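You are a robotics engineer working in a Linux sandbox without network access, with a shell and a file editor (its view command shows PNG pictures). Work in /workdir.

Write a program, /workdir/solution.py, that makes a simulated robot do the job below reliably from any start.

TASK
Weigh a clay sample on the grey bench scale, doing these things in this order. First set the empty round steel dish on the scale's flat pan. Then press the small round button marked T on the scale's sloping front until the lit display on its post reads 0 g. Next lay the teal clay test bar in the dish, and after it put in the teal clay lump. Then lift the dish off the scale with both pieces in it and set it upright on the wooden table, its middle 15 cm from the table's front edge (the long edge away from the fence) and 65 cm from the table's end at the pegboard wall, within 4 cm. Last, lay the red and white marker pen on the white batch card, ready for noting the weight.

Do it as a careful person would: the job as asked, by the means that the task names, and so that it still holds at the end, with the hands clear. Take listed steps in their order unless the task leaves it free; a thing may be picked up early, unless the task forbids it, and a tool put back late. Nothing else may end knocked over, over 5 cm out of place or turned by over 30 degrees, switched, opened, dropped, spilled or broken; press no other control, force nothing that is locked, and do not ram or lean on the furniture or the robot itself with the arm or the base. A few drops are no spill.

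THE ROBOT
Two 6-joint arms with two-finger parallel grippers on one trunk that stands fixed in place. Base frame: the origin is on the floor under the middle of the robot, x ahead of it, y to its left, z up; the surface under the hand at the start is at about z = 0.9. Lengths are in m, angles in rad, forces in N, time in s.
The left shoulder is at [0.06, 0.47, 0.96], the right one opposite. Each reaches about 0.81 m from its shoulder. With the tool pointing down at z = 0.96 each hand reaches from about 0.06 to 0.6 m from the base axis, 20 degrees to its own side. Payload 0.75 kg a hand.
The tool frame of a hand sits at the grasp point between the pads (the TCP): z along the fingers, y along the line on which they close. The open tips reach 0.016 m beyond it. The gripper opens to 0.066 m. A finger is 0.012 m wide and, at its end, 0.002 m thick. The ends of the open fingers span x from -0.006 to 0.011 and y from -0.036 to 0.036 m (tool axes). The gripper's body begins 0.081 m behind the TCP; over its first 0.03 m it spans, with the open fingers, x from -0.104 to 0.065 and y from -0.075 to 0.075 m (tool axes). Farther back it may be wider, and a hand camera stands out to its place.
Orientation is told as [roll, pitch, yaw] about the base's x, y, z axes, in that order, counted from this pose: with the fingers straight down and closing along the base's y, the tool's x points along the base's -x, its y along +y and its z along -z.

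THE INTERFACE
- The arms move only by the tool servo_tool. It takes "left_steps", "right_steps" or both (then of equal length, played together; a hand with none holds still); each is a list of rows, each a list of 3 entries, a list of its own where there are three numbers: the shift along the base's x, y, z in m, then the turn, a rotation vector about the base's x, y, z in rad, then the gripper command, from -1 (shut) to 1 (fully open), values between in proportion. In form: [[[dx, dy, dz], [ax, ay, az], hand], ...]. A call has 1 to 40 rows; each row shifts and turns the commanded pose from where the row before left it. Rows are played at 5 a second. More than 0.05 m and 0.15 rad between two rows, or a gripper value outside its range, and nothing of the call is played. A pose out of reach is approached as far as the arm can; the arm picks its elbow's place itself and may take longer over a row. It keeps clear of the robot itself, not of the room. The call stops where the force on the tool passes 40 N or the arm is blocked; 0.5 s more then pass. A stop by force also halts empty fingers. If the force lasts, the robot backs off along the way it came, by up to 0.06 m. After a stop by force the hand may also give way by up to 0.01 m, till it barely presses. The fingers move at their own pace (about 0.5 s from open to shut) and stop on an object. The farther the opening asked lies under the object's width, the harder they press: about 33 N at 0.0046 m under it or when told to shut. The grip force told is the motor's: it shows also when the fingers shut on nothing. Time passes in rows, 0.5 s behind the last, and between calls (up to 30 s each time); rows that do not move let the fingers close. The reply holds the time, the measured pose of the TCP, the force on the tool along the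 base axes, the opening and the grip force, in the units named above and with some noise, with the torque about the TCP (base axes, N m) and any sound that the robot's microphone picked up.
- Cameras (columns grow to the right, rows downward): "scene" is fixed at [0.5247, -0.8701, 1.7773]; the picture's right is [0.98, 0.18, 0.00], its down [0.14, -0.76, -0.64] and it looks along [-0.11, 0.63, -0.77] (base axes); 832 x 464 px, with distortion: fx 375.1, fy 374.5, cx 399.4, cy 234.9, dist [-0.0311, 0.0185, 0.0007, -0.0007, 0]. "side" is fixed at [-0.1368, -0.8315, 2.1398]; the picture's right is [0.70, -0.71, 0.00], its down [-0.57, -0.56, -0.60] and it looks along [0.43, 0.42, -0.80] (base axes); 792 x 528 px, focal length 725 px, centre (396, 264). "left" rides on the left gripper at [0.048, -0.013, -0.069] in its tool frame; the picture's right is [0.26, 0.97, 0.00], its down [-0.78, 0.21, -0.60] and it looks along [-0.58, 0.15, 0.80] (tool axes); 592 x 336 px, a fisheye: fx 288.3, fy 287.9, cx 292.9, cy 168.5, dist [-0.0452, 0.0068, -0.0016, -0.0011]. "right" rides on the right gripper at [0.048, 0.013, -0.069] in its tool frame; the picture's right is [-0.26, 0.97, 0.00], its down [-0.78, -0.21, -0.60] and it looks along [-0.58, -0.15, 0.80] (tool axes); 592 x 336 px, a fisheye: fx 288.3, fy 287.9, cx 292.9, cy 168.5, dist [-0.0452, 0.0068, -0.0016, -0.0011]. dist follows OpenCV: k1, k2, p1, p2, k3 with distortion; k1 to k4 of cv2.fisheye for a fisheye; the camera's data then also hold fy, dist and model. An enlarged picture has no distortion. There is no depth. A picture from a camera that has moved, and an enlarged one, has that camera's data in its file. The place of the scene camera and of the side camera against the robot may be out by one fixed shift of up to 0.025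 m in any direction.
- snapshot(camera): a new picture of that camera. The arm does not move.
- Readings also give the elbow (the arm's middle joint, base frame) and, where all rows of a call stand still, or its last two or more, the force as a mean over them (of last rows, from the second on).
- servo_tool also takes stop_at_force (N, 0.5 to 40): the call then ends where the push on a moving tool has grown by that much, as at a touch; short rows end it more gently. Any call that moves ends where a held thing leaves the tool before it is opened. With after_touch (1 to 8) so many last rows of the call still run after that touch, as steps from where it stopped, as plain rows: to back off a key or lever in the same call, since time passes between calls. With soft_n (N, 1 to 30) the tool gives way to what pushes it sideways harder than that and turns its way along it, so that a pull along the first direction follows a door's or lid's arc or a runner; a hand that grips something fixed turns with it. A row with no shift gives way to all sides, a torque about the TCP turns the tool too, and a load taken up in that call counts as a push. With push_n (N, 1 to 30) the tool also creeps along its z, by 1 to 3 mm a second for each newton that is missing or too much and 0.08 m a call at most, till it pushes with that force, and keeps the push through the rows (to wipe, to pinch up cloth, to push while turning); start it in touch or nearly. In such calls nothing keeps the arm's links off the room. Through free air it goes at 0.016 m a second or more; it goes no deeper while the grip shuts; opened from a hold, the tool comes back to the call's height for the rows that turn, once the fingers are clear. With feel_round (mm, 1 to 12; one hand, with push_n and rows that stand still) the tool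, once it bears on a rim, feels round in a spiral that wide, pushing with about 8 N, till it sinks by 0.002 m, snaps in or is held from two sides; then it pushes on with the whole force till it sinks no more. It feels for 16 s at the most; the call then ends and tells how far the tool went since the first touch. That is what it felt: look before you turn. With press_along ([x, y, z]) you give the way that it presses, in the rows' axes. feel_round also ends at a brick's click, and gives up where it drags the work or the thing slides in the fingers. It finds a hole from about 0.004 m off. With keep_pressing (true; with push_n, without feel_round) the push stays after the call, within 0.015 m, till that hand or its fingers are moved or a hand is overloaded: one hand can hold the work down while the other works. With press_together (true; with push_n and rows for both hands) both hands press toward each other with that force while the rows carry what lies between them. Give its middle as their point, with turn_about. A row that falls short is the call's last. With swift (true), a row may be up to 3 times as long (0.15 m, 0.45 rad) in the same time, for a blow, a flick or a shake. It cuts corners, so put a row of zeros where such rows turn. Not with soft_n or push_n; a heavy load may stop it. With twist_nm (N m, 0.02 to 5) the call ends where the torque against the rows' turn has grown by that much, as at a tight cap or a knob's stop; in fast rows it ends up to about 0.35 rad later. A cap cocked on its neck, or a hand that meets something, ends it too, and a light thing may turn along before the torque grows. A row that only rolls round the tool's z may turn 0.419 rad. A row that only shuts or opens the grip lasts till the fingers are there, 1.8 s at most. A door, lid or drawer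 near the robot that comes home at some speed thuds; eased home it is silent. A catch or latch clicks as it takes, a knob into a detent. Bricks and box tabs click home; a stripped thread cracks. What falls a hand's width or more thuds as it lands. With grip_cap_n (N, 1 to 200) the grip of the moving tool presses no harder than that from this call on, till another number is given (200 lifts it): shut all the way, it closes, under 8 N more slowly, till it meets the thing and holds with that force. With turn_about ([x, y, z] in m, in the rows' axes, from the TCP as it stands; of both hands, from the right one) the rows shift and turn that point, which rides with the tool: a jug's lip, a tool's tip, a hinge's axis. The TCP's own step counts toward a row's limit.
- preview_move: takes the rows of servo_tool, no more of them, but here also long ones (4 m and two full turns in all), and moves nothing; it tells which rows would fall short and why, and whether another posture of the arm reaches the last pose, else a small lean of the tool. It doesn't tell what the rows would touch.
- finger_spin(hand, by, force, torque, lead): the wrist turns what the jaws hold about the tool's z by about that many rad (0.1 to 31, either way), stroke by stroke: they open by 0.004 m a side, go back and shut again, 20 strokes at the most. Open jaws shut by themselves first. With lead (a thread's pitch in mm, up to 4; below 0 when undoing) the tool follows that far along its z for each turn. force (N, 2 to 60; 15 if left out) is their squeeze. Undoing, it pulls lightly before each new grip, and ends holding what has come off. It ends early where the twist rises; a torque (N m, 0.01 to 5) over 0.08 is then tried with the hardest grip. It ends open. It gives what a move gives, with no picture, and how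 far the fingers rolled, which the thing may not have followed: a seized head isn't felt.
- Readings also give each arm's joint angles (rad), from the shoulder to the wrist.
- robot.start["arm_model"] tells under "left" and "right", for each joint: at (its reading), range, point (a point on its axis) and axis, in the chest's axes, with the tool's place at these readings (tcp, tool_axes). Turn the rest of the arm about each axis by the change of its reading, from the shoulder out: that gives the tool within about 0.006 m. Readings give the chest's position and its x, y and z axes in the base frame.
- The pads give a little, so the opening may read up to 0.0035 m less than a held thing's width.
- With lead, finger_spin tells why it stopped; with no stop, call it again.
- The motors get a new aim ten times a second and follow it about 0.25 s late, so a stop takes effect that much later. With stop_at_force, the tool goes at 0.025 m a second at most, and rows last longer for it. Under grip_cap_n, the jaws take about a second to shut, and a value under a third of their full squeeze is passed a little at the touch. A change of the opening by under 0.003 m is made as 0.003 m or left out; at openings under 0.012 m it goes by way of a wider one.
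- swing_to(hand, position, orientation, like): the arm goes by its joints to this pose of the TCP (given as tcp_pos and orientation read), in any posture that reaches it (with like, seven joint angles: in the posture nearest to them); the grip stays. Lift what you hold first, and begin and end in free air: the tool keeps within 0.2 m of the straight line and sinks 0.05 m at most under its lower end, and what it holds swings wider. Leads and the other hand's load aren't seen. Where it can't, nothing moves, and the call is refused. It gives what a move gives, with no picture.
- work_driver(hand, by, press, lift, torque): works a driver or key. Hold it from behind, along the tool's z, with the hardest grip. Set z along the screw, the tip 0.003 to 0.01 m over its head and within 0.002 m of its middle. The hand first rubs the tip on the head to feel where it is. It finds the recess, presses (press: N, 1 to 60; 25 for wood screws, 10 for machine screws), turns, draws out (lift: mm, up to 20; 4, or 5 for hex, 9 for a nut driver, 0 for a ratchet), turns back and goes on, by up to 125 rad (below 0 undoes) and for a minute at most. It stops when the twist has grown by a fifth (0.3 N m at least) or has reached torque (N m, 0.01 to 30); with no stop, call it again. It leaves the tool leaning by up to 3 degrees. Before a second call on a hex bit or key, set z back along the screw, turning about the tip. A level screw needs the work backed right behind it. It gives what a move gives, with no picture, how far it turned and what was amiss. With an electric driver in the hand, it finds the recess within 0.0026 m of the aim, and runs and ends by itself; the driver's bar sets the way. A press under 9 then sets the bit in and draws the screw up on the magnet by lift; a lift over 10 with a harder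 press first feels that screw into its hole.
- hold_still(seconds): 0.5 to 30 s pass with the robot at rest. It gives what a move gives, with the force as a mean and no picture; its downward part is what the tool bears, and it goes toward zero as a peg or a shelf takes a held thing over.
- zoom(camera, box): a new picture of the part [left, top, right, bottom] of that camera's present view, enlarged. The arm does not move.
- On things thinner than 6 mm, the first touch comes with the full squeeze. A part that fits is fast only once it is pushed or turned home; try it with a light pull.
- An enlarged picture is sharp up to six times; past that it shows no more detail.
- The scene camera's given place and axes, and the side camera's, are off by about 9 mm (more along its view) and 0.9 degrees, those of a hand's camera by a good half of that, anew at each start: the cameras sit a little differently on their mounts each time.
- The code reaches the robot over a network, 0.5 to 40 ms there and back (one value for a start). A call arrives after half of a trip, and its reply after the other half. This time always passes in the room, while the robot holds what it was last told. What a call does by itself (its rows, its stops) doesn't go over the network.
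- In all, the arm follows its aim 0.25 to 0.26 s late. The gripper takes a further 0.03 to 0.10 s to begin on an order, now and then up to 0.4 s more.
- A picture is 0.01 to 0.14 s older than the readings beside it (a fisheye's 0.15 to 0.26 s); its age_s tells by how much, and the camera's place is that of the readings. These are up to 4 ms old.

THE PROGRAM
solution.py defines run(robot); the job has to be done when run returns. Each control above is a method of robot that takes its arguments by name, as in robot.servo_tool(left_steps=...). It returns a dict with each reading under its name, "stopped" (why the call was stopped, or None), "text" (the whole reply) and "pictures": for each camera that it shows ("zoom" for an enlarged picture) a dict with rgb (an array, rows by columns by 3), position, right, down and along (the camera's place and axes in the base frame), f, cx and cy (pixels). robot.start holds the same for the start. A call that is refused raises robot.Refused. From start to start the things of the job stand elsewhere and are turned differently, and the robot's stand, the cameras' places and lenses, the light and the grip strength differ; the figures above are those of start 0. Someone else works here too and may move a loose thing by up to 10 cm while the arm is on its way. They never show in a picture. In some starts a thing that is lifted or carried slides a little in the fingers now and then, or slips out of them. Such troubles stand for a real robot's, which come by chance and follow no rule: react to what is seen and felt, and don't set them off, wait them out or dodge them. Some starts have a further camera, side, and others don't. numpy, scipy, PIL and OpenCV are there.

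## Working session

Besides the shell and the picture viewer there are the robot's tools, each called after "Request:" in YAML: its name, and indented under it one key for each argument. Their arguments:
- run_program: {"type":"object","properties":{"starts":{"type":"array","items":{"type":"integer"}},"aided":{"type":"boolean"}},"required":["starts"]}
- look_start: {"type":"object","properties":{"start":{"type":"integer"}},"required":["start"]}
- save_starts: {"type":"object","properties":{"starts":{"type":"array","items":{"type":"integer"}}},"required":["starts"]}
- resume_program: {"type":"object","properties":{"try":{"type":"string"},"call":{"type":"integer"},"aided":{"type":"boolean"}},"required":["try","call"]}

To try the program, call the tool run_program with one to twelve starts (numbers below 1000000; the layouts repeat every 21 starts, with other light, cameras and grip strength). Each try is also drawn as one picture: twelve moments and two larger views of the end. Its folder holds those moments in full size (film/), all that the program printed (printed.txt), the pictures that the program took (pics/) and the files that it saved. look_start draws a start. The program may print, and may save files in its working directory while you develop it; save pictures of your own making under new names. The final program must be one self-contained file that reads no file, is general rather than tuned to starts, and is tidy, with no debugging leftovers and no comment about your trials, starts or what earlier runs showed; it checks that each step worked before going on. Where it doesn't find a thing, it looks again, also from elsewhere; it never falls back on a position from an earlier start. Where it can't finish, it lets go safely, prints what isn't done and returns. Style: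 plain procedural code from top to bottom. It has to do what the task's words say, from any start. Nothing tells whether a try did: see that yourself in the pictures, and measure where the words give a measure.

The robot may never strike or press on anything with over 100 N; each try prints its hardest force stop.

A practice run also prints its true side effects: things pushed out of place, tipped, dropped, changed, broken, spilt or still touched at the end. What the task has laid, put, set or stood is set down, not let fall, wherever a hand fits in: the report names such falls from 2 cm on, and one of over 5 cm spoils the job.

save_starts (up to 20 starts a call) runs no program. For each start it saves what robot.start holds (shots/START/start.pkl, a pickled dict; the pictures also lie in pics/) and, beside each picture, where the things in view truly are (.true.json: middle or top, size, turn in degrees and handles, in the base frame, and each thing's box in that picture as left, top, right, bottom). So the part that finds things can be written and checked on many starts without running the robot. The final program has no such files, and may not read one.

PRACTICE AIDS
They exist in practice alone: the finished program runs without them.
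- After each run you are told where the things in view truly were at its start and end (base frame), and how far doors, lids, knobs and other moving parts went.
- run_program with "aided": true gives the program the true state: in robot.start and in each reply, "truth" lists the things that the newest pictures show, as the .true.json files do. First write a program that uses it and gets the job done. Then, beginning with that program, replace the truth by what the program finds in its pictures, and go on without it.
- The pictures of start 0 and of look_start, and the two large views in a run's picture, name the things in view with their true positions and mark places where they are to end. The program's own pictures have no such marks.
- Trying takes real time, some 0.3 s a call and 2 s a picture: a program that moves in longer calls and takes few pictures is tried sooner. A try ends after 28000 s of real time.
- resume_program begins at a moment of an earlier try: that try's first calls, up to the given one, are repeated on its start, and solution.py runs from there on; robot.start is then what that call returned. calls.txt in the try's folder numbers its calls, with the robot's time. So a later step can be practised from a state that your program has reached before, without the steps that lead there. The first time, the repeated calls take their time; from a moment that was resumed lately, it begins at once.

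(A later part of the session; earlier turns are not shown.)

```bash
cd /workdir/dev; sed -n 370,400p core.py; sed -n 735,905p core.py
```

```text
    def contrast(shifts, gap):
        outside, inside = [sample(level, project(camera, points + side * gap * outward - shifts[:, None]))
                           for side in (1, -1)]
        return np.tanh(outside - inside).mean(-1)

    shifts = pose_grid(*[np.arange(-0.016, 0.0161, 0.002)] * 3)
    shift = shifts[contrast(shifts, 0.003).argmax()]
    for gap in (0.002, 0.0012, 0.0006):
        shift, _ = best_near(lambda s: contrast(s, gap), shift, [gap] * 3, 4)
    return shift


def wood_colour(view, region):
    """Chroma and brightness of the wood: the commonest light colour in a region of a top view."""
    light = view[region & (view.mean(-1) > 60)][::5]
    if len(light) < 100:
        return None
    colour, level = chroma(light), light.mean(-1)
    alike = (np.abs(colour - colour[::len(light) // 100, None]) < (0.09, 0.06)).all(-1)
    wood = alike[(alike @ level).argmax()]
    return np.median(colour[wood], 0), np.median(level[wood])


def wood_mask(view, wood):
    """Bare table in a top view, knots and cracks included."""
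    off = np.abs(chroma(cv2.GaussianBlur(view, (0, 0), 1.0)) - wood[0])
    mask = (off[..., 0] < 0.14) & (off[..., 1] < 0.09) & (view.mean(-1) > 0.45 * wood[1])
    return shrunk(grown(shrunk(mask, 3), 17), 21)


def grain(view, mask, band):
        for hand, motors in picture["arms"].items():
            tcp, axes, elbow = arm_pose(hand, motors + joint_offsets(world, hand))
            balls = picture["balls"][hand]
            centres, radii = tcp + balls[:, :3] @ axes.T, balls[:, 3] + 0.001
            if hand != picture["camera"]:
                links = outline([[SHOULDER[hand], elbow, tcp - TOOL_LENGTH * axes[:, 2]]], 0.03)[0]
                centres, radii = np.r_[centres, links], np.r_[radii + 0.012, np.full(len(links), 0.06)]
            distances = np.linalg.norm(centres - picture["position"], axis=1)
            for pixel, radius, distance in zip(project(picture, centres), radii, distances):
                if pixel[0] > -999 and distance > radius + 0.014:
                    cv2.circle(covered, (int(pixel[0]), int(pixel[1])), int(picture["f"] * radius / distance), 1, -1)
        picture["cache"]["clear"] = (~shrunk(grown(covered, 9), 7)).astype(np.float32)
    return picture["cache"]["clear"]


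def colour_masks(world, picture):
    """One layer for each of COLOURS, judged against the wood as that camera sees it."""
    if "colours" not in picture["cache"]:
        image = cv2.GaussianBlur(picture["rgb"].astype(np.float32), (0, 0), 0.8)
        wood = world["wood"][picture["camera"]]
        warm, purple = np.moveaxis(chroma(image) - wood[:2], -1, 0)
        level = image.mean(-1) / wood[2]
        teal = (warm < -0.2) & (warm > -0.7) & (purple < -0.27 - warm) & (purple < 0.09)
        teal &= (level > 0.22) & (level < 0.85)
        shaded = (warm < -0.12) & (purple < 0.08) & (level > 0.1) & (level < 0.36)
        teal |= shaded & grown(shrunk(teal & (level > 0.4), 3), 41)
        red = (purple > 0.35) & (warm > 0.1)
        white = (warm < -0.15) & (purple > 0.04) & (level > 0.85)
        white |= (image.max(-1) > 243) & (image[..., 2] > 1.35 * wood[2] * np.exp(-wood[0] / 2))
        bare = (np.abs(warm) < 0.12) & (np.abs(purple) < 0.08) & (level > 0.4)
        foreign = ((warm < -0.18) & (level < 0.85)) | (level < 0.2) | (np.abs(purple) > 0.25)
        picture["cache"]["colours"] = np.dstack([teal, red, white, bare, foreign]).astype(np.uint8) * 255
    return picture["cache"]["colours"]


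def in_sight(world, picture, points):
    """Which points a picture shows well, with nothing known in front of them."""
    eye = picture["position"]
    seen = sample(clear_of_robot(world, picture), project(picture, points)) > 0.5
    if picture["camera"] in SHOULDER:
        seen &= np.linalg.norm(points[..., :2] - eye[:2], axis=-1) < 2.5 * (eye[2] - points[..., 2])
    seen[seen] = ~hidden_by_scale(eye, points[seen], world["scale"], 0.0)
    return seen


def plane_colours(world, picture, grid):
    """The colours that a picture shows on a plane grid, and where it shows the plane at all."""
    eye, pixels, seen = picture["position"], project(picture, grid), in_sight(world, picture, grid)
    colours = {name: sample(colour_masks(world, picture)[..., k].copy(), pixels) / np.float32(255)
               for k, name in enumerate(COLOURS)}
    if world["dish"] is not None:
        dish = world["dish"]
        at_rim, here, at_floor = [np.linalg.norm(hit_plane(eye, grid - eye, z)[..., :2] - dish[:2], axis=-1)
                                  for z in (dish[2] + DISH_HEIGHT, grid[0, 0, 2], dish[2] + DISH_FLOOR)]
        maybe_mirrored = (at_rim < DISH_RIM) & (at_floor > wall_radius(DISH_FLOOR)) & (colours["teal"] > 0)
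        seen &= ((at_rim < DISH_RIM) == (here < DISH_FOOT + 0.003)) & ~maybe_mirrored
    return {name: colours[name] * seen for name in COLOURS}, seen


def fused_colours(world, pictures, grid):
    """The share of the pictures that show each colour on a plane grid, and how many see each cell."""
    total, count = {name: 0 for name in COLOURS}, 0
    for picture in pictures:
        colours, seen = plane_colours(world, picture, grid)
        total, count = {name: total[name] + colours[name] for name in COLOURS}, count + seen.astype(np.float32)
    return {name: total[name] / np.maximum(count, 1) for name in COLOURS}, count


def silhouette(points, eye, grid):
    """The cells of a plane grid that a convex body covers as seen from an eye."""
    cells = (hit_plane(eye, points - eye, grid[0, 0, 2]) - grid[0, 0])[:, 1::-1] / (grid[1, 0, 0] - grid[0, 0, 0])
    mask = np.zeros(grid.shape[:2], np.uint8)
    cv2.fillConvexPoly(mask, cv2.convexHull(np.round(cells * 16).astype(np.int32)), 1, shift=4)
    return mask


def narrow_way(points):
    """The direction across which a patch of points is narrowest."""
    angles = np.radians(np.arange(0, 180, 3))
    across = points[:, :2] @ [-np.sin(angles), np.cos(angles)]
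    return angles[np.ptp(np.percentile(across, (0.5, 99.5), 0), axis=0).argmin()]


def fit_shape(world, pictures, name, pose):
    """Fits a thing's silhouettes near a guess. Gives its pose, their overlap and the share seen of it."""
    size = HALF_SIZE[name][0] + 0.05
    grid = plane_grid(pose[:2] - size, pose[:2] + size, 0.001, pose[2])
    views = []
    for picture in pictures:
        colours, seen = plane_colours(world, picture, grid)
        eye = picture["position"]
        if name in COVERED_BY and world[COVERED_BY[name]] is not None:
            cover = np.concatenate([part for _, part in SHAPES[COVERED_BY[name]]])
            seen &= ~grown(silhouette(posed(world[COVERED_BY[name]], cover), eye, grid), 7)
        if seen.mean() > 0.2:
            views.append((eye, seen, [(colours[colour] * seen, part) for colour, part in SHAPES[name]]))
    gains = [(eye, (2 * hits - seen).astype(np.float32), part) for eye, seen, parts in views for hits, part in parts]

    def score(poses):
        return np.array([sum(cv2.sumElems(gain * silhouette(posed(p, part), eye, grid))[0] for eye, gain, part in gains)
                         for p in poses])

    if not views:
        return pose, 0.0, 0.0
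    pose, _ = best_near(score, pose, [0.004, 0.004, 0, 0.4 if name == "lump" else 0.12], 5)
    common, either, share = 0, 1, 0
    for eye, seen, parts in views:
        masks = [silhouette(posed(pose, part), eye, grid) > 0 for _, part in parts]
        whole = np.any(masks, 0)
        around = grown(whole, 21) & ~grown(whole, 5)
        share = max(share, seen[whole].mean())
        common += np.array([hits[mask].sum() for (hits, _), mask in zip(parts, masks)])
        either += np.array([seen[mask].sum() for mask in masks]) + parts[0][0][around].sum()
    patch = (views[0][2][0][0] > 0.5) & (np.linalg.norm(grid - pose[:3], axis=-1) < 0.028)
    if name == "lump" and patch.any():
        pose = np.r_[pose[:3], narrow_way(grid[patch])]
    return pose, (common / either)[:2].min(), share


def shape_guesses(world, pictures, name, low, high, floor):
    """The likeliest poses of a thing that lies at a height within a rectangle, by its footprint."""
    step = 0.003
    grid = plane_grid(np.array(low) - 0.06, np.array(high) + 0.06, step, floor + HALF_SIZE[name][2])
    colours, count = fused_colours(world, pictures, grid)
    known = np.minimum(count, 1)
    patch, above = plane_grid((-0.09, -0.09), (0.091, 0.091), step, 0.0), 1e3 * UP
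    yaws = np.radians([0] if name == "lump" else np.arange(0, 360 if name == "pen" else 180, 12))
    scores = []
    for yaw in yaws:
        masks = [silhouette(part @ about(2, yaw).T, above, patch).astype(np.float32) for _, part in SHAPES[name]]
        whole = np.any(masks, 0)
        ring = (grown(whole, 11) & ~grown(whole, 5)).astype(np.float32)
        score = sum(cv2.filter2D(2 * colours[colour] - known, -1, mask)
                    for (colour, _), mask in zip(SHAPES[name], masks))
        scores.append((score - 0.5 * cv2.filter2D(colours[SHAPES[name][0][0]], -1, ring)) / whole.sum())
    score = np.where(((grid[..., :2] >= low) & (grid[..., :2] <= high)).all(-1), np.max(scores, 0), -1)
    if name == "lump" and world["bar"] is not None:
        score[thing_distance("bar", world["bar"], grid) < 0.008] = -1
    guesses = []
    while score.max() > -0.1 and score.max() != 0 and len(guesses) < 3:
        cell = np.unravel_index(score.argmax(), score.shape)
        guesses.append(np.r_[grid[cell], yaws[np.argmax([s[cell] for s in scores])]])
        score[np.linalg.norm(grid - grid[cell], axis=-1) < 0.05] = -1
    return guesses


def search_areas(world, name, near=None, radius=0.0):
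    """Rectangles, with their heights, of the table, the pan and the dish in which a thing may lie."""
    pan = from_scale(world["scale"], [0, 0, PAN_TOP])
    areas = [(np.array([world["front"], world["end"] - TABLE_LENGTH]) + 0.01,
              np.array([world["front"] + TABLE_DEPTH - 0.03, world["end"] - 0.07]), TABLE_Z)]
    if name != "card":
        areas.append((pan[:2] - [0.11, 0.15], pan[:2] + [0.11, 0.15], pan[2]))
    if name in ("bar", "lump") and world["dish"] is not None:
        areas.append((world["dish"][:2] - 0.05, world["dish"][:2] + 0.05, world["dish"][2] + DISH_FLOOR))
    if near is not None:
        areas = [(np.maximum(low, near[:2] - radius), np.minimum(high, near[:2] + radius), z) for low, high, z in areas]
    return [(low, high, z) for low, high, z in areas if (low < high).all()]


def over_dish(world, point):
    return world["dish"] is not None and np.linalg.norm(point[:2] - world["dish"][:2]) < DISH_FOOT - 0.008


def in_dish(world, name):
    return world[name] is not None and over_dish(world, world[name])


def has_room(world, name, pose):
    """Whether a thing can lie at a pose: on the dish's floor, or else clear of the dish, the scale and the edge."""
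    dish = world["dish"]
```

View /tmp/m.png

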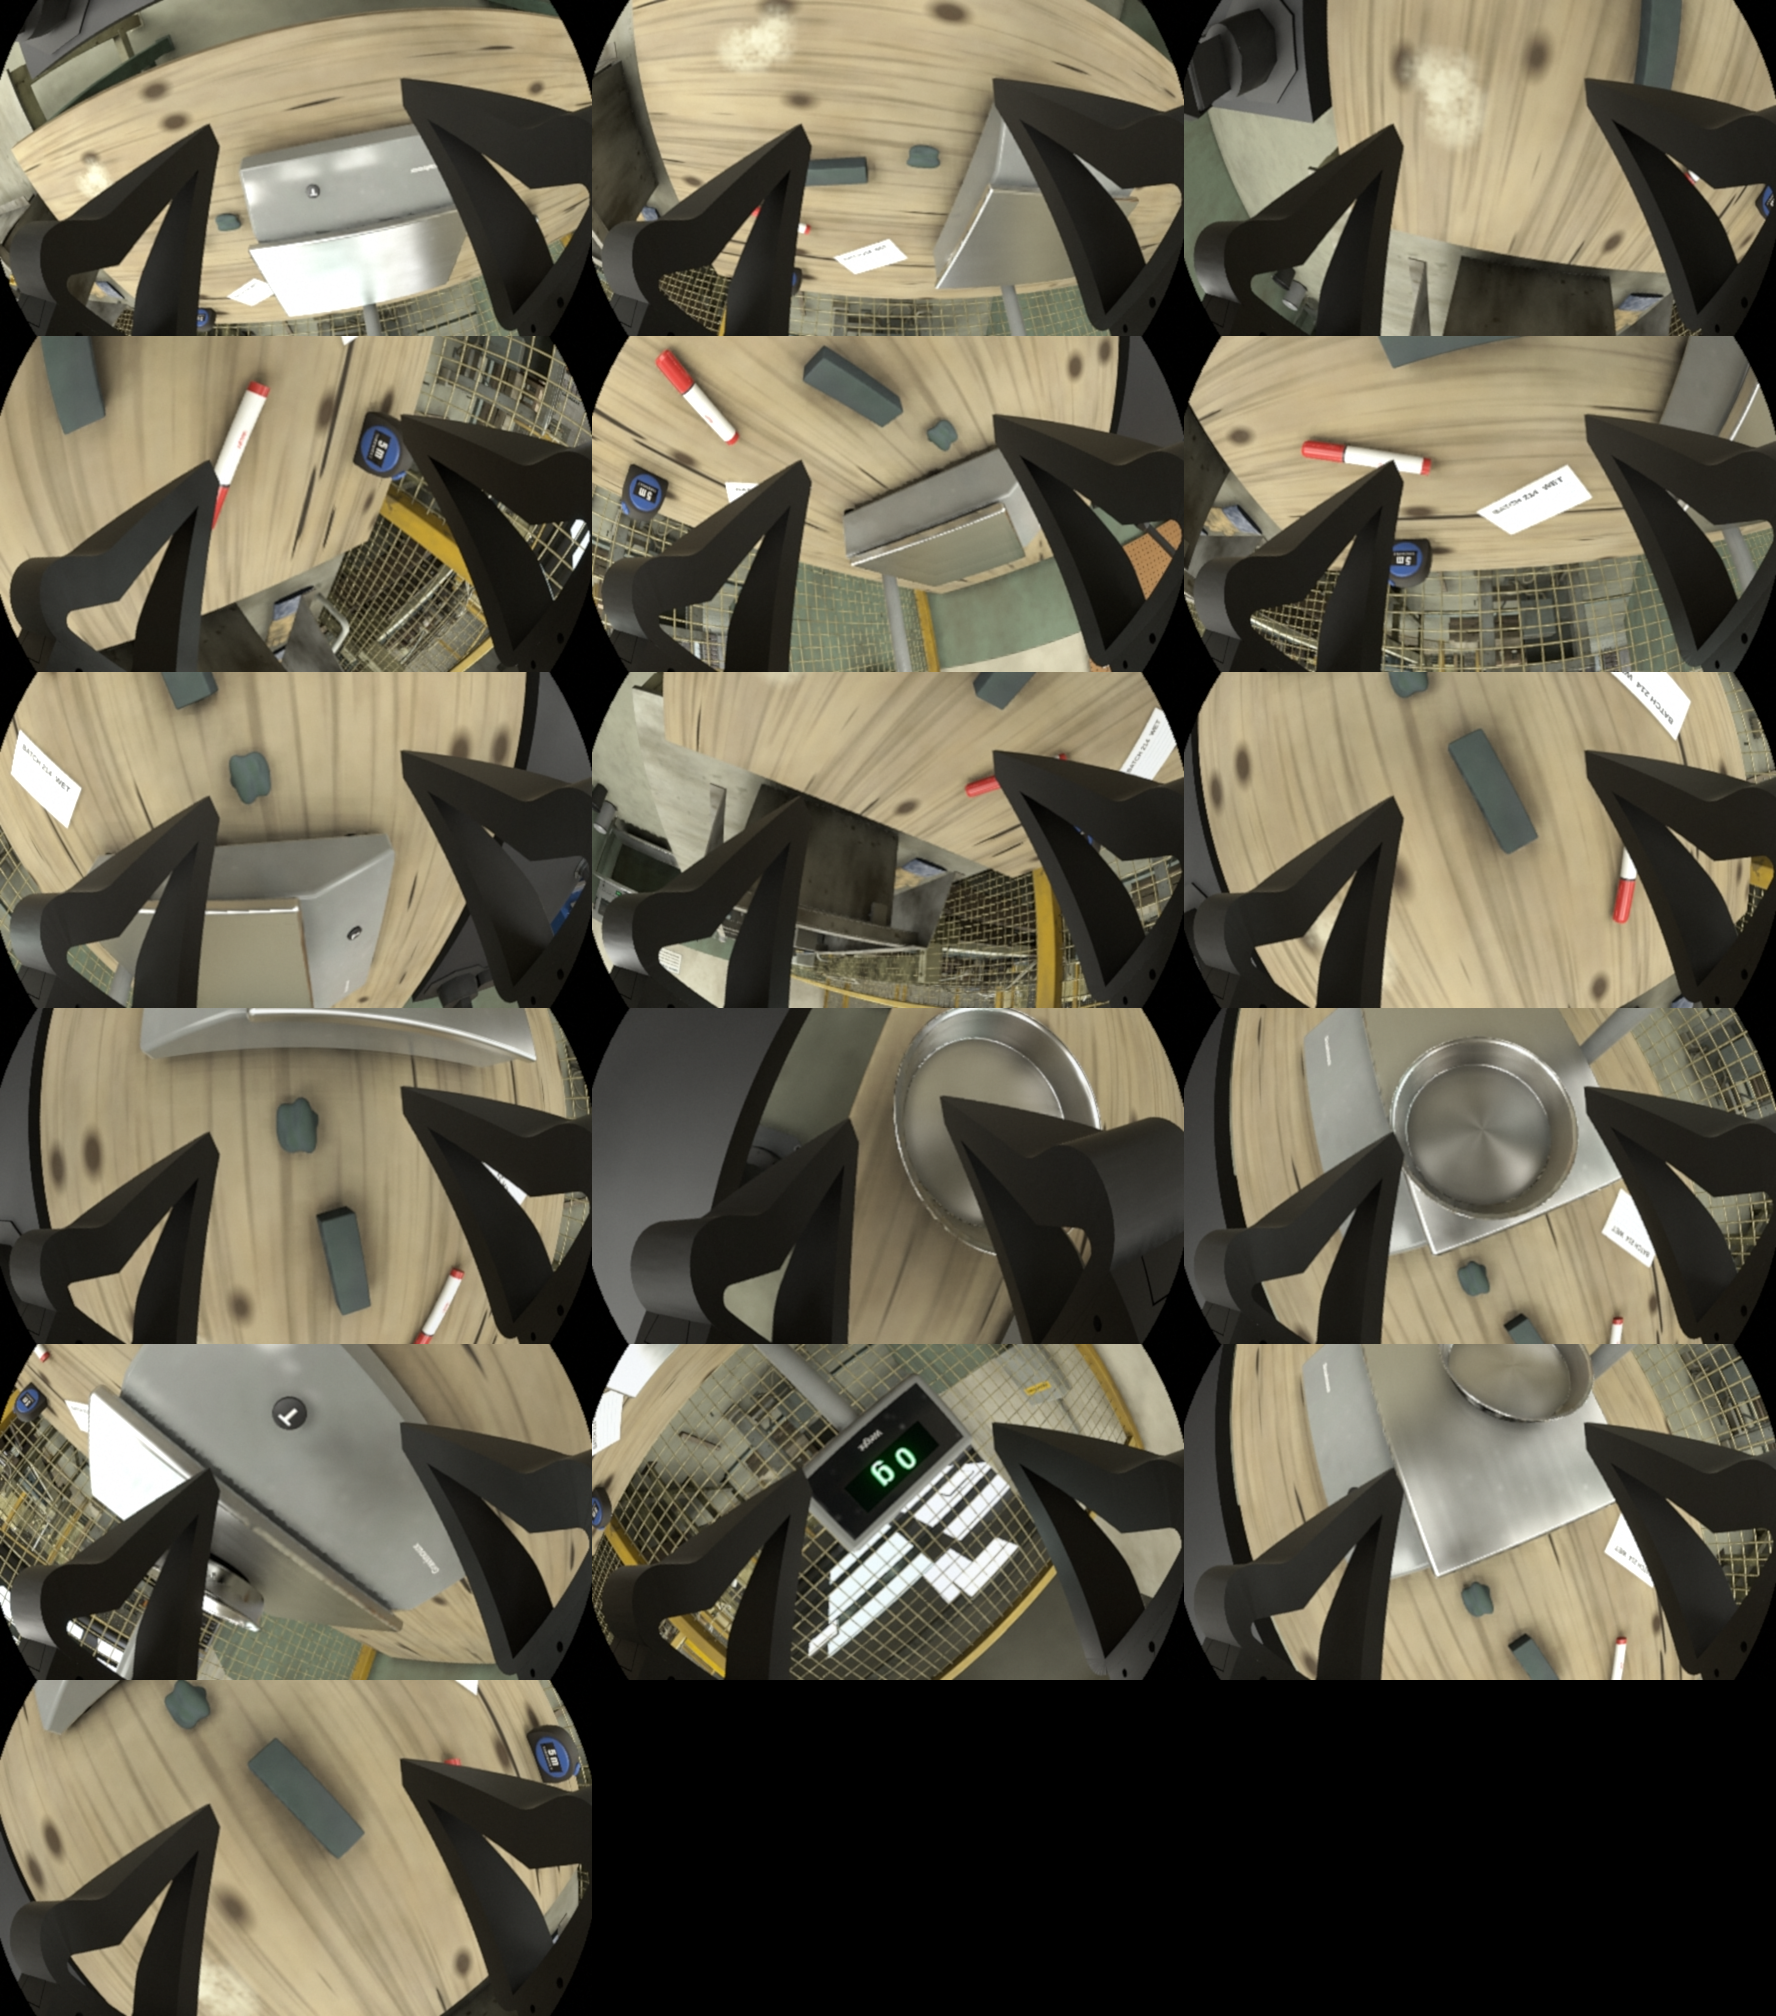

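```bash
cd /workdir/dev; sed -n 905,1010p core.py; sed -n 1180,1480p core.py
```

```text
    dish = world["dish"]
    if dish is not None and np.isclose(pose[2] - HALF_SIZE[name][2], dish[2] + DISH_FLOOR):
        return over_dish(world, pose)
    under_dish = dish is not None and thing_distance(name, pose, np.r_[dish[:2], pose[2]]) < DISH_FOOT - 0.012
    return scale_distance(world["scale"], pose[:3]) > 0 and pose[0] > world["front"] + 0.015 and not under_dish


def find_shape(world, pictures, name, near, radius):
    """The pose (x, y, z, yaw) of the bar, lump, pen or card, or None."""
    found = []
    for low, high, floor in search_areas(world, name, near, radius):
        for guess in shape_guesses(world, pictures, name, low, high, floor):
            if not has_room(world, name, guess):
                continue
            marks = posed(guess, corners(HALF_SIZE[name]) / 2)
            sharp = sorted(pictures, key=lambda p: np.linalg.norm(p["position"] - guess[:3]) / p["f"])
            sharp = [p for p in sharp if in_sight(world, p, marks).mean() > 0.4]
            pose, overlap, share = fit_shape(world, sharp[:3], name, guess)
            if min(overlap, share) > 0.55 and has_room(world, name, pose):
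                found.append((overlap, pose))
    return max(found, key=lambda f: f[0])[1] if found else None


def dish_score(world, pictures, bases, width):
    """How well the circles of the rim and the floor lie on edges, for many places of the dish."""
    angles = np.linspace(0, 2 * np.pi, 32 if len(bases) > 500 else 90, endpoint=False)
    outward = np.stack([np.cos(angles), np.sin(angles), 0 * angles], 1)
    circles = np.r_[DISH_RIM * outward + DISH_HEIGHT * UP, DISH_FOOT * outward[::2] + 0.001 * UP]
    tangents = np.cross(UP, np.r_[outward, outward[::2]])
    total, count = np.zeros(len(bases)), np.zeros(len(bases))
    for picture in pictures:
        shown = np.flatnonzero(in_picture(picture, project(picture, bases), -0.3 * picture["f"]))
        if picture["camera"] in SHOULDER:
            shown = shown[np.linalg.norm(bases[shown] - picture["position"], axis=1) < 0.5]
        if len(shown):
            points = bases[shown, None] + circles
            distance = np.median(np.linalg.norm(bases[shown] - picture["position"], axis=1))
            blur = np.clip(np.round(width * picture["f"] / distance), 1, 5)
            seen = in_sight(world, picture, points)
            total[shown] += (edge_fit(picture, points, tangents, blur) * seen).mean(-1)
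            count[shown] += seen.mean(-1)
    return total / (np.maximum(count, 0.6) + 1e-9)


def find_dish(world, pictures, near, radius):
    """The middle of the upright dish's base, or None."""
    found = []
    for low, high, floor in search_areas(world, "dish", near, radius):
        bases = plane_grid(low, high, 0.007, floor).reshape(-1, 3)
        bases = bases[scale_distance(world["scale"], bases + 0.06 * UP) > 0.05]
        scores = dish_score(world, pictures, bases, 0.004) if len(bases) else []
        for _ in range(4 if len(bases) else 0):
            base = bases[scores.argmax()]
            scores[np.linalg.norm(bases - base, axis=1) < 0.02] = -1
            for width in (0.002, 0.0008):
                base, fit = best_near(lambda b: dish_score(world, pictures, b, width), base, [width, width, 0], 2)
            found.append((fit, base))
    fit, base = max(found, key=lambda f: f[0], default=(0, None))
    return base if fit > 0.27 else None


def table_edges(world, pictures):
    """The x of the table's front edge and the y of its end at the wall; None where not seen."""
    grid = plane_grid((0.08, -0.6), (0.85, 1.25), 0.003, TABLE_Z)
    edges = []
    for axis, inward, span in ((0, 1, (0.1, 0.45)), (1, -1, (0.5, 1.2))):
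        places = grid[:, 0, 0] if axis == 0 else grid[0, :, 1]
        step, count = np.zeros(len(places)), np.zeros(len(places))
        for picture in pictures:
            colours, seen = plane_colours(world, picture, grid)
            wood, seen = np.moveaxis(colours["wood"], axis, 0), np.moveaxis(seen, axis, 0)
            over_table = (inward * (picture["position"][axis] - places) > 0)[:, None]
            for gap in (1, 2, 4, 8):
                both = np.roll(seen, gap, 0) & np.roll(seen, -gap, 0)
                weight = both * np.where(over_table, 1.0, 0.2)
                step += (inward * (np.roll(wood, -gap, 0) - np.roll(wood, gap, 0)) * weight).sum(1)
                count += weight.sum(1)
        score = np.where((places > span[0]) & (places < span[1]), step / (count + 200), 0)
        edges.append(places[score.argmax()] if score.max() > 0.2 else None)
    return edges


def find_clutter(world, pictures):
    """Circles and heights (x, y, radius, height) round whatever else stands on the table."""
    low, high, _ = search_areas(world, "card")[0]
    grid = plane_grid(low + 0.02, high, 0.004, TABLE_Z + 0.025)
    colours, _ = fused_colours(world, pictures, grid)
    unknown = shrunk(grown(colours["foreign"] > 0.6, 5), 5)
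    unknown &= room_distance(dict(world, clutter=[]), grid, ["table"]) > 0.035
    if world["dish"] is not None:
        unknown &= np.linalg.norm(grid - world["dish"], axis=-1) > DISH_RIM
    contours, _ = cv2.findContours(shrunk(unknown, 4).astype(np.uint8), cv2.RETR_EXTERNAL, cv2.CHAIN_APPROX_NONE)
    circles = [cv2.minEnclosingCircle(contour) for contour in contours if cv2.contourArea(contour) > 12]
    return [(*grid[int(row), int(column), :2], min(0.004 * radius + 0.012, 0.08), 0.085)
            for (column, row), radius in circles]


# ---------------------------------------------------------------- moving and looking

def true_joints(world, hand):
    return read_joints(world["reply"], hand) + joint_offsets(world, hand)


def true_pose(world, hand):
    return arm_pose(hand, true_joints(world, hand))[:2]

    park(world, other(hand))
    open_fingers(world, hand, OPEN)
    for k in best[:3]:
        if travel(world, hand, tcp[k], axes[k]):
            return [snapshot(world, hand)]
    return []


def find(world, name, pictures, near=None, radius=0.14):
    """Finds a thing in pictures and notes its place, or that this is unknown; tells whether it did."""
    if name == "dish":
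        world[name] = find_dish(world, pictures, near, radius)
    else:
        world[name] = find_shape(world, pictures, name, near, radius)
    if world[name] is not None:
        world["last"][name] = world[name]
        world["clutter"] = [c for c in world["clutter"] if np.linalg.norm(c[:2] - world[name][:2]) > 0.035]
    return world[name] is not None


def nearest_hand(point):
    return min(SHOULDER, key=lambda hand: np.linalg.norm(point[:3] - SHOULDER[hand]))


def check_round(world, hand, point):
    """Looks down at a point, and finds the things again that should lie round it."""
    pictures = look_at(world, hand, point[:3], -UP, 0.24)
    for name in THINGS:
        if pictures and name in world["last"] and np.linalg.norm(world["last"][name][:2] - point[:2]) < 0.06:
            find(world, name, pictures, world["last"][name], 0.04)


def confirm(world, name):
    """Checks from close by that a thing is where it is noted."""
    if world[name] is not None:
        check_round(world, nearest_hand(world[name]), world[name])


def locate(world, name):
    """Makes sure that a thing's place is known: looks where it last was, then over the whole table."""
    if world[name] is not None:
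        return True
    last = world["last"].get(name)
    if last is not None:
        pictures = []
        for direction, distance in (([0, 0, -1], 0.24), ([0.3, 0.4, -1], 0.3), ([0.3, -0.4, -1], 0.3)):
            pictures += look_at(world, nearest_hand(last), last[:3], unit(np.array(direction)), distance)
            if pictures and find(world, name, pictures, last, 0.15):
                return True
    park(world, SHOULDER)
    pictures = fixed_pictures(world)
    for hand in SHOULDER:
        pictures += survey_pictures(world, hand, SURVEY_POSES[::2])
        if find(world, name, pictures):
            return True
    return False


def learn_wood(world, pictures):
    """Notes the wood's colour as each camera sees it; tells whether all of them have shown wood."""
    for camera in {p["camera"] for p in pictures}:
        colours = [np.r_[p["cache"]["wood"]] for p in pictures if p["camera"] == camera and p["cache"].get("wood")]
        if not colours:
            return False
        world["wood"][camera] = np.median(colours, 0)
    return True


def first_look(world):
    """Finds the scale and the wall roughly, before anything is calibrated; tells whether it did."""
    fixed = fixed_pictures(world)
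    world["scale"], fit = find_scale(fixed)
    pictures, ends = fixed + [snapshot(world, "left")], []
    for picture in pictures:
        table_wood(picture, world["scale"], 0.5 if picture["camera"] in SHOULDER else 3.0)
        if learn_wood(world, [picture]):
            ends.append(table_edges(world, [picture])[1])
    out_of_view = pictures[-1]["position"][1] + 0.5
    world["end"] = np.median([end for end in ends if end is not None] or out_of_view)
    return fit > 0.15


def measure_table(world, pictures):
    """Notes the table's front edge and, by a close look, its end; tells whether both were seen."""
    world["front"], end = table_edges(world, pictures)
    if world["front"] is None:
        return False
    world["end"] = world["end"] if end is None else end
    for direction in ([0, 0.7, -1], [0.6, 1, -1]):
        point = np.array([world["front"] + 0.2, world["end"], TABLE_Z])
        _, close = table_edges(world, look_at(world, "left", point, unit(np.array(direction)), 0.33))
        if close is not None and (end is None or abs(close - end) < 0.04):
            world["end"] = close
            return True
    return end is not None


def look_round(world):
    """Calibrates arms and cameras, and finds the scale, the table's edges and the things on it."""
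    if not any(first_look(world) for _ in range(3)):
        return False
    near = []
    for aside in (0.0, 0.07):
        for hand in SHOULDER:
            near += survey_pictures(world, hand, np.add(SURVEY_POSES, [0, aside, 0, 0, 0, 0]))
        park(world, SHOULDER)
        fixed = fixed_pictures(world)
        world["calibration"], agreeing = calibrate(fixed, near, world["scale"])
        if min(agreeing[hand] for hand in SHOULDER) >= 5:
            break
    else:
        return False
    fixed, near = [[corrected(p, world["calibration"]) for p in group] for group in (fixed, near)]
    world["scale"], _ = refine_scale(fixed, find_scale(fixed)[0])
    if not learn_wood(world, fixed + near) or not measure_table(world, fixed + near):
        return False
    for name in THINGS:
        find(world, name, fixed + near)
    world["clutter"] = find_clutter(world, fixed + near)
    for name in ("bar", "lump"):
        confirm(world, name)
        locate(world, name)
    return True


# ---------------------------------------------------------------- choosing grips and places

HOP_COST = 2.0

# Per thing: the openings to take it and to let it go, the squeeze and the push to set it down (N), and
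# how far it may have slid in the fingers. For its grips: the offsets along it, the fingertips' gaps
# over what it stands on, and in degrees the tool's tilts, its cants and its turns off the narrow side.
HANDLING = {"dish": dict(take=0.03, release=0.026, squeeze=200, push=5, slide=0.032,
                         offsets=(0,), gaps=(DISH_FLOOR + 0.003,), tilts=(-44, -36, -27, -15, 0, 15, 27, 36, 44)),
            "bar": dict(take=0.05, release=0.04, squeeze=15, push=2, slide=0.018,
                        offsets=(-0.024, -0.012, 0), gaps=(0.004, 0.011), tilts=(0, 15, 27, 36, 43),
                        cants=(-25, -17, -9, 0, 9, 17, 25), turns=(0,)),
            "lump": dict(take=0.058, release=0.046, squeeze=15, push=2, slide=0.018,
                         offsets=(0,), gaps=(0.002,), tilts=(0, 15, 27, 36, 43),
                         cants=(0,), turns=(-25, -12, 0, 12, 25, 90)),
            "pen": dict(take=0.036, release=0.032, squeeze=25, push=2, slide=0.03,
                        offsets=(-0.045, -0.03, -0.015, 0), gaps=(0.002,), tilts=(0, 15, 27, 36, 43),
                        cants=(-17, -12, -6, 0, 6, 12, 17), turns=(0,))}
RISE = 0.065
PEN_LEEWAY = np.array([0.036, 0.02])  # how far the pen may be laid from the card's middle, along it and across


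def thing_balls(name):
    """Balls (x, y, z, radius) in a thing's own frame that mark its extent."""
    if name == "dish":
        centres = np.r_[0.06 * RING + 0.008 * UP, 0.067 * RING[::2] + 0.034 * UP, 0.03 * RING[::4] + 0.008 * UP]
        return np.c_[centres, np.full(len(centres), 0.008)]
    if name == "lump":
        return np.array([[x, 0, 0.006, 0.016] for x in (-0.007, 0.007)])
    centres = pose_grid(np.linspace(-1, 1, 5), (-1, 1), (-1, 1)) * (HALF_SIZE[name] - 0.002)
    return np.c_[centres, np.full(len(centres), 0.002)]


def grip_table(name):
    """The ways to hold a thing: TCP and tool axes in its frame, balls round hand and thing, and cost."""
    how, grips = HANDLING[name], []
    floor, top = (0, DISH_HEIGHT) if name == "dish" else np.array([-1, 1]) * HALF_SIZE[name][2]
    for tilt, roll, offset, gap in itertools.product(np.radians(how["tilts"]), (0, np.pi), how["offsets"], how["gaps"]):
        axes = tool_axes(0, tilt, roll)
        z = floor + gap + 0.005 * abs(np.sin(tilt))
        tip = np.array([offset + 0.5 * (top - z) * np.tan(tilt), 0, z])
        if name == "dish":
            axes = about(0, -DISH_SLOPE) @ axes
            tip[1] = wall_radius(z) - tip[0] ** 2 / (4 * DISH_FOOT)
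        tcp = tip - axes @ FINGER_TIP
        body, thing = hand_balls(0.0), thing_balls(name)
        body = body[body[:, 2] < -0.06]
        if (tcp[2] + body[:, :3] @ axes[2] - body[:, 3]).min() > floor + 0.005:
            load = np.c_[(thing[:, :3] - tcp) @ axes, thing[:, 3]]
            grips.append(dict(tcp=tcp, axes=axes, take=np.r_[hand_balls(how["take"]), load - [0, 0, 0, 0.008]],
                              release=np.r_[hand_balls(how["release"]), load],
                              cost=(tilt / 0.6) ** 2 + (offset / 0.025) ** 2 + 150 * gap))
    return {key: np.array([grip[key] for grip in grips]) for key in grips[0]}


def grip_pose(grips, poses):
    """TCP and tool axes for a grip, or a table of them, on a thing at poses (x, y, z, yaw, cant)."""
    frames = about(2, poses[..., 3]) @ about(0, poses[..., 4])
    return poses[..., :3] + rotate(frames, grips["tcp"]), frames @ grips["axes"]


def with_contents(world, name):
    return [name] + [piece for piece in ("bar", "lump") if name == "dish" and in_dish(world, piece)]


def without(world, name):
    """The world as it is while a thing, and what lies in it, is in the hand."""
    return dict(world, **dict.fromkeys(with_contents(world, name)))


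def gap_cost(gaps):
    return np.where(gaps > 0.001, beyond(-gaps, -0.012, 0.008), np.inf)


def grip_costs(world, hand, grips, poses, phase):
    """The cost of each grip (columns) on a thing at each pose (rows), the way down to it included."""
    tcp, axes = grip_pose(grips, poses[:, None])
    _, cost = posture_cost(world, hand, tcp, axes)
    sideways = ((raised(hand, tcp, axes, 0.02) - tcp) * axes[..., 1]).sum(-1)
    cost += beyond(np.abs(sideways), 0.003, 0.003)
    floors = np.where(poses[:, 2:3] > TABLE_Z + PAN_TOP / 2, "pan", "table")
    for rise, floor in itertools.product((0, 0.025, 0.045, RISE), ("pan", "table")):
        cells = np.argwhere(np.isfinite(cost) & (floors == floor))
        for part in np.array_split(cells, len(cells) // 2000 + 1):
            at = tuple(part.T)
            q, possible, _ = reach(world, hand, raised(hand, tcp[at], axes[at], rise), axes[at])
            gaps = arm_clearance(world, hand, q, grips[phase][at[1]], [floor])
            cost[at] += np.where(possible, gap_cost(gaps) / 2, np.inf)
    return cost


def with_yaws(places, yaws):
    return np.array([[*place[:3], yaw, 0] for place in places for yaw in yaws])


def holds(world, name):
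    """The poses (rows) in which a thing can be taken, and their cost with each grip (columns)."""
    if name == "dish":
        return with_yaws([world[name]], YAWS), contents_cost(world)
    how, grips, (_, half_width, top) = HANDLING[name], grip_table(name), HALF_SIZE[name]
    flip, off, cant = np.radians(pose_grid((0, 180), how["turns"], how["cants"])).T
    lean = np.abs(np.sin(cant))
    higher = np.maximum(lean * how["take"] / 2 - 0.002, 0)
    poses = np.c_[world[name][:3] + higher[:, None] * UP, world[name][3] + flip + off, cant]
    upper_tip = (grips["tcp"] + grips["axes"] @ FINGER_TIP)[:, 2] + (higher + lean * half_width)[:, None]
    cost = (cant / 0.15) ** 2 + 5 * np.sin(2 * off) ** 2 + 6 * np.sin(off) ** 2
    return poses, np.where(upper_tip < top - 0.005, cost[:, None], np.inf)


def contents_cost(world):
    """The cost of each grip (columns) round the dish's rim (rows) for how near the fingers come to the clay."""
    grips = grip_table("dish")
    tcp, axes = grip_pose(grips, with_yaws([world["dish"]], YAWS)[:, None])
    points = tcp[..., None, :] + hand_balls(HANDLING["dish"]["take"])[:, :3] @ np.swapaxes(axes, -1, -2)
    gaps = np.full(tcp.shape[:2], 1.0)
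    for name in ("bar", "lump"):
        if in_dish(world, name):
            gaps = np.minimum(gaps, (thing_distance(name, world[name], points) - hand_balls(0.0)[:, 3]).min(-1))
    return gap_cost(gaps)


def goal_place(world):
    return np.array([world["front"] + GOAL_FROM_FRONT, world["end"] - GOAL_FROM_END, TABLE_Z])


def dish_spots(world):
    """Where the dish is and where it may stand: on the pan, at its goal, or on the table between the arms."""
    pan = from_scale(world["scale"], pose_grid((-0.04, -0.02, 0), np.linspace(-0.075, 0.075, 7), [PAN_TOP]))
    goal = goal_place(world) + np.r_[[[0, 0, 0]], 0.018 * RING[::3]]
    table = pose_grid(world["front"] + np.arange(0.09, 0.26, 0.03), world["scale"][1] + np.arange(-0.3, 0.4, 0.03),
                      [TABLE_Z])
    table = table[np.all([np.linalg.norm(table - shoulder, axis=1) < 0.76 for shoulder in SHOULDER.values()], 0)]
    table = table[ball_clearance(without(world, "dish"), table, np.eye(3), thing_balls("dish"), ["table"]) > 0.02]
    spots = np.r_[[world["dish"]], pan, goal, table]
    costs = {hand: grip_costs(without(world, "dish"), hand, grip_table("dish"), with_yaws(spots, YAWS), "take")
             .reshape(len(spots), len(YAWS), -1) for hand in SHOULDER}
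    return spots, costs


def dish_routes(costs, blocked, finish):
    """The cost to go from each spot (rows) and turn (columns) of the dish, in hops by either hand."""
    index = np.arange(len(YAWS))
    to_go = finish[:, None] + 0.0 * index
    own = blocked + grip_table("dish")["cost"] + HOP_COST
    for cost in list(costs.values()) * 3:
        arrive = (cost[:, None] + to_go[:, index - index[:, None], None]).min((0, 2))
        to_go = np.minimum(to_go, (cost[:, (index + index[:, None]) % len(index)] + own + arrive).min((2, 3)))
    return to_go


def goal_cost(world, spots):
    off = np.linalg.norm(spots - goal_place(world), axis=1)
    return np.where(off < 0.02, 1.5 * (off / 0.018) ** 2, np.inf)


def loaded(world, yaw):
    """The world as it will be with the bar on one side of the dish and the lump on the other."""
    floor = world["dish"] + DISH_FLOOR * UP
    return dict(world, **{name: np.r_[floor + about(2, yaw) @ [0, aside, HALF_SIZE[name][2]], yaw]
                          for name, aside in (("bar", 0.011), ("lump", -0.033))})


def transfer_cost(world, name, targets, extra):
    """The least cost of taking a thing to each target with one hand."""
    grips, (origins, own), rest = grip_table(name), holds(world, name), without(world, name)
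    best = np.full(len(targets), np.inf)
    for hand in SHOULDER:
        taking = (grip_costs(rest, hand, grips, origins, "take") + own).min(0) + grips["cost"]
        if np.isfinite(taking).any():
            best = np.minimum(best, (taking + grip_costs(rest, hand, grips, targets, "release")).min(1))
    return best + extra


def on_pan(world, bases, spare=0.0):
    x, y, z = np.moveaxis(to_scale(world["scale"], bases), -1, 0)
    return (z > 0.05) & (np.abs(x) < 0.052 + spare) & (np.abs(y) < 0.092 + spare)
```

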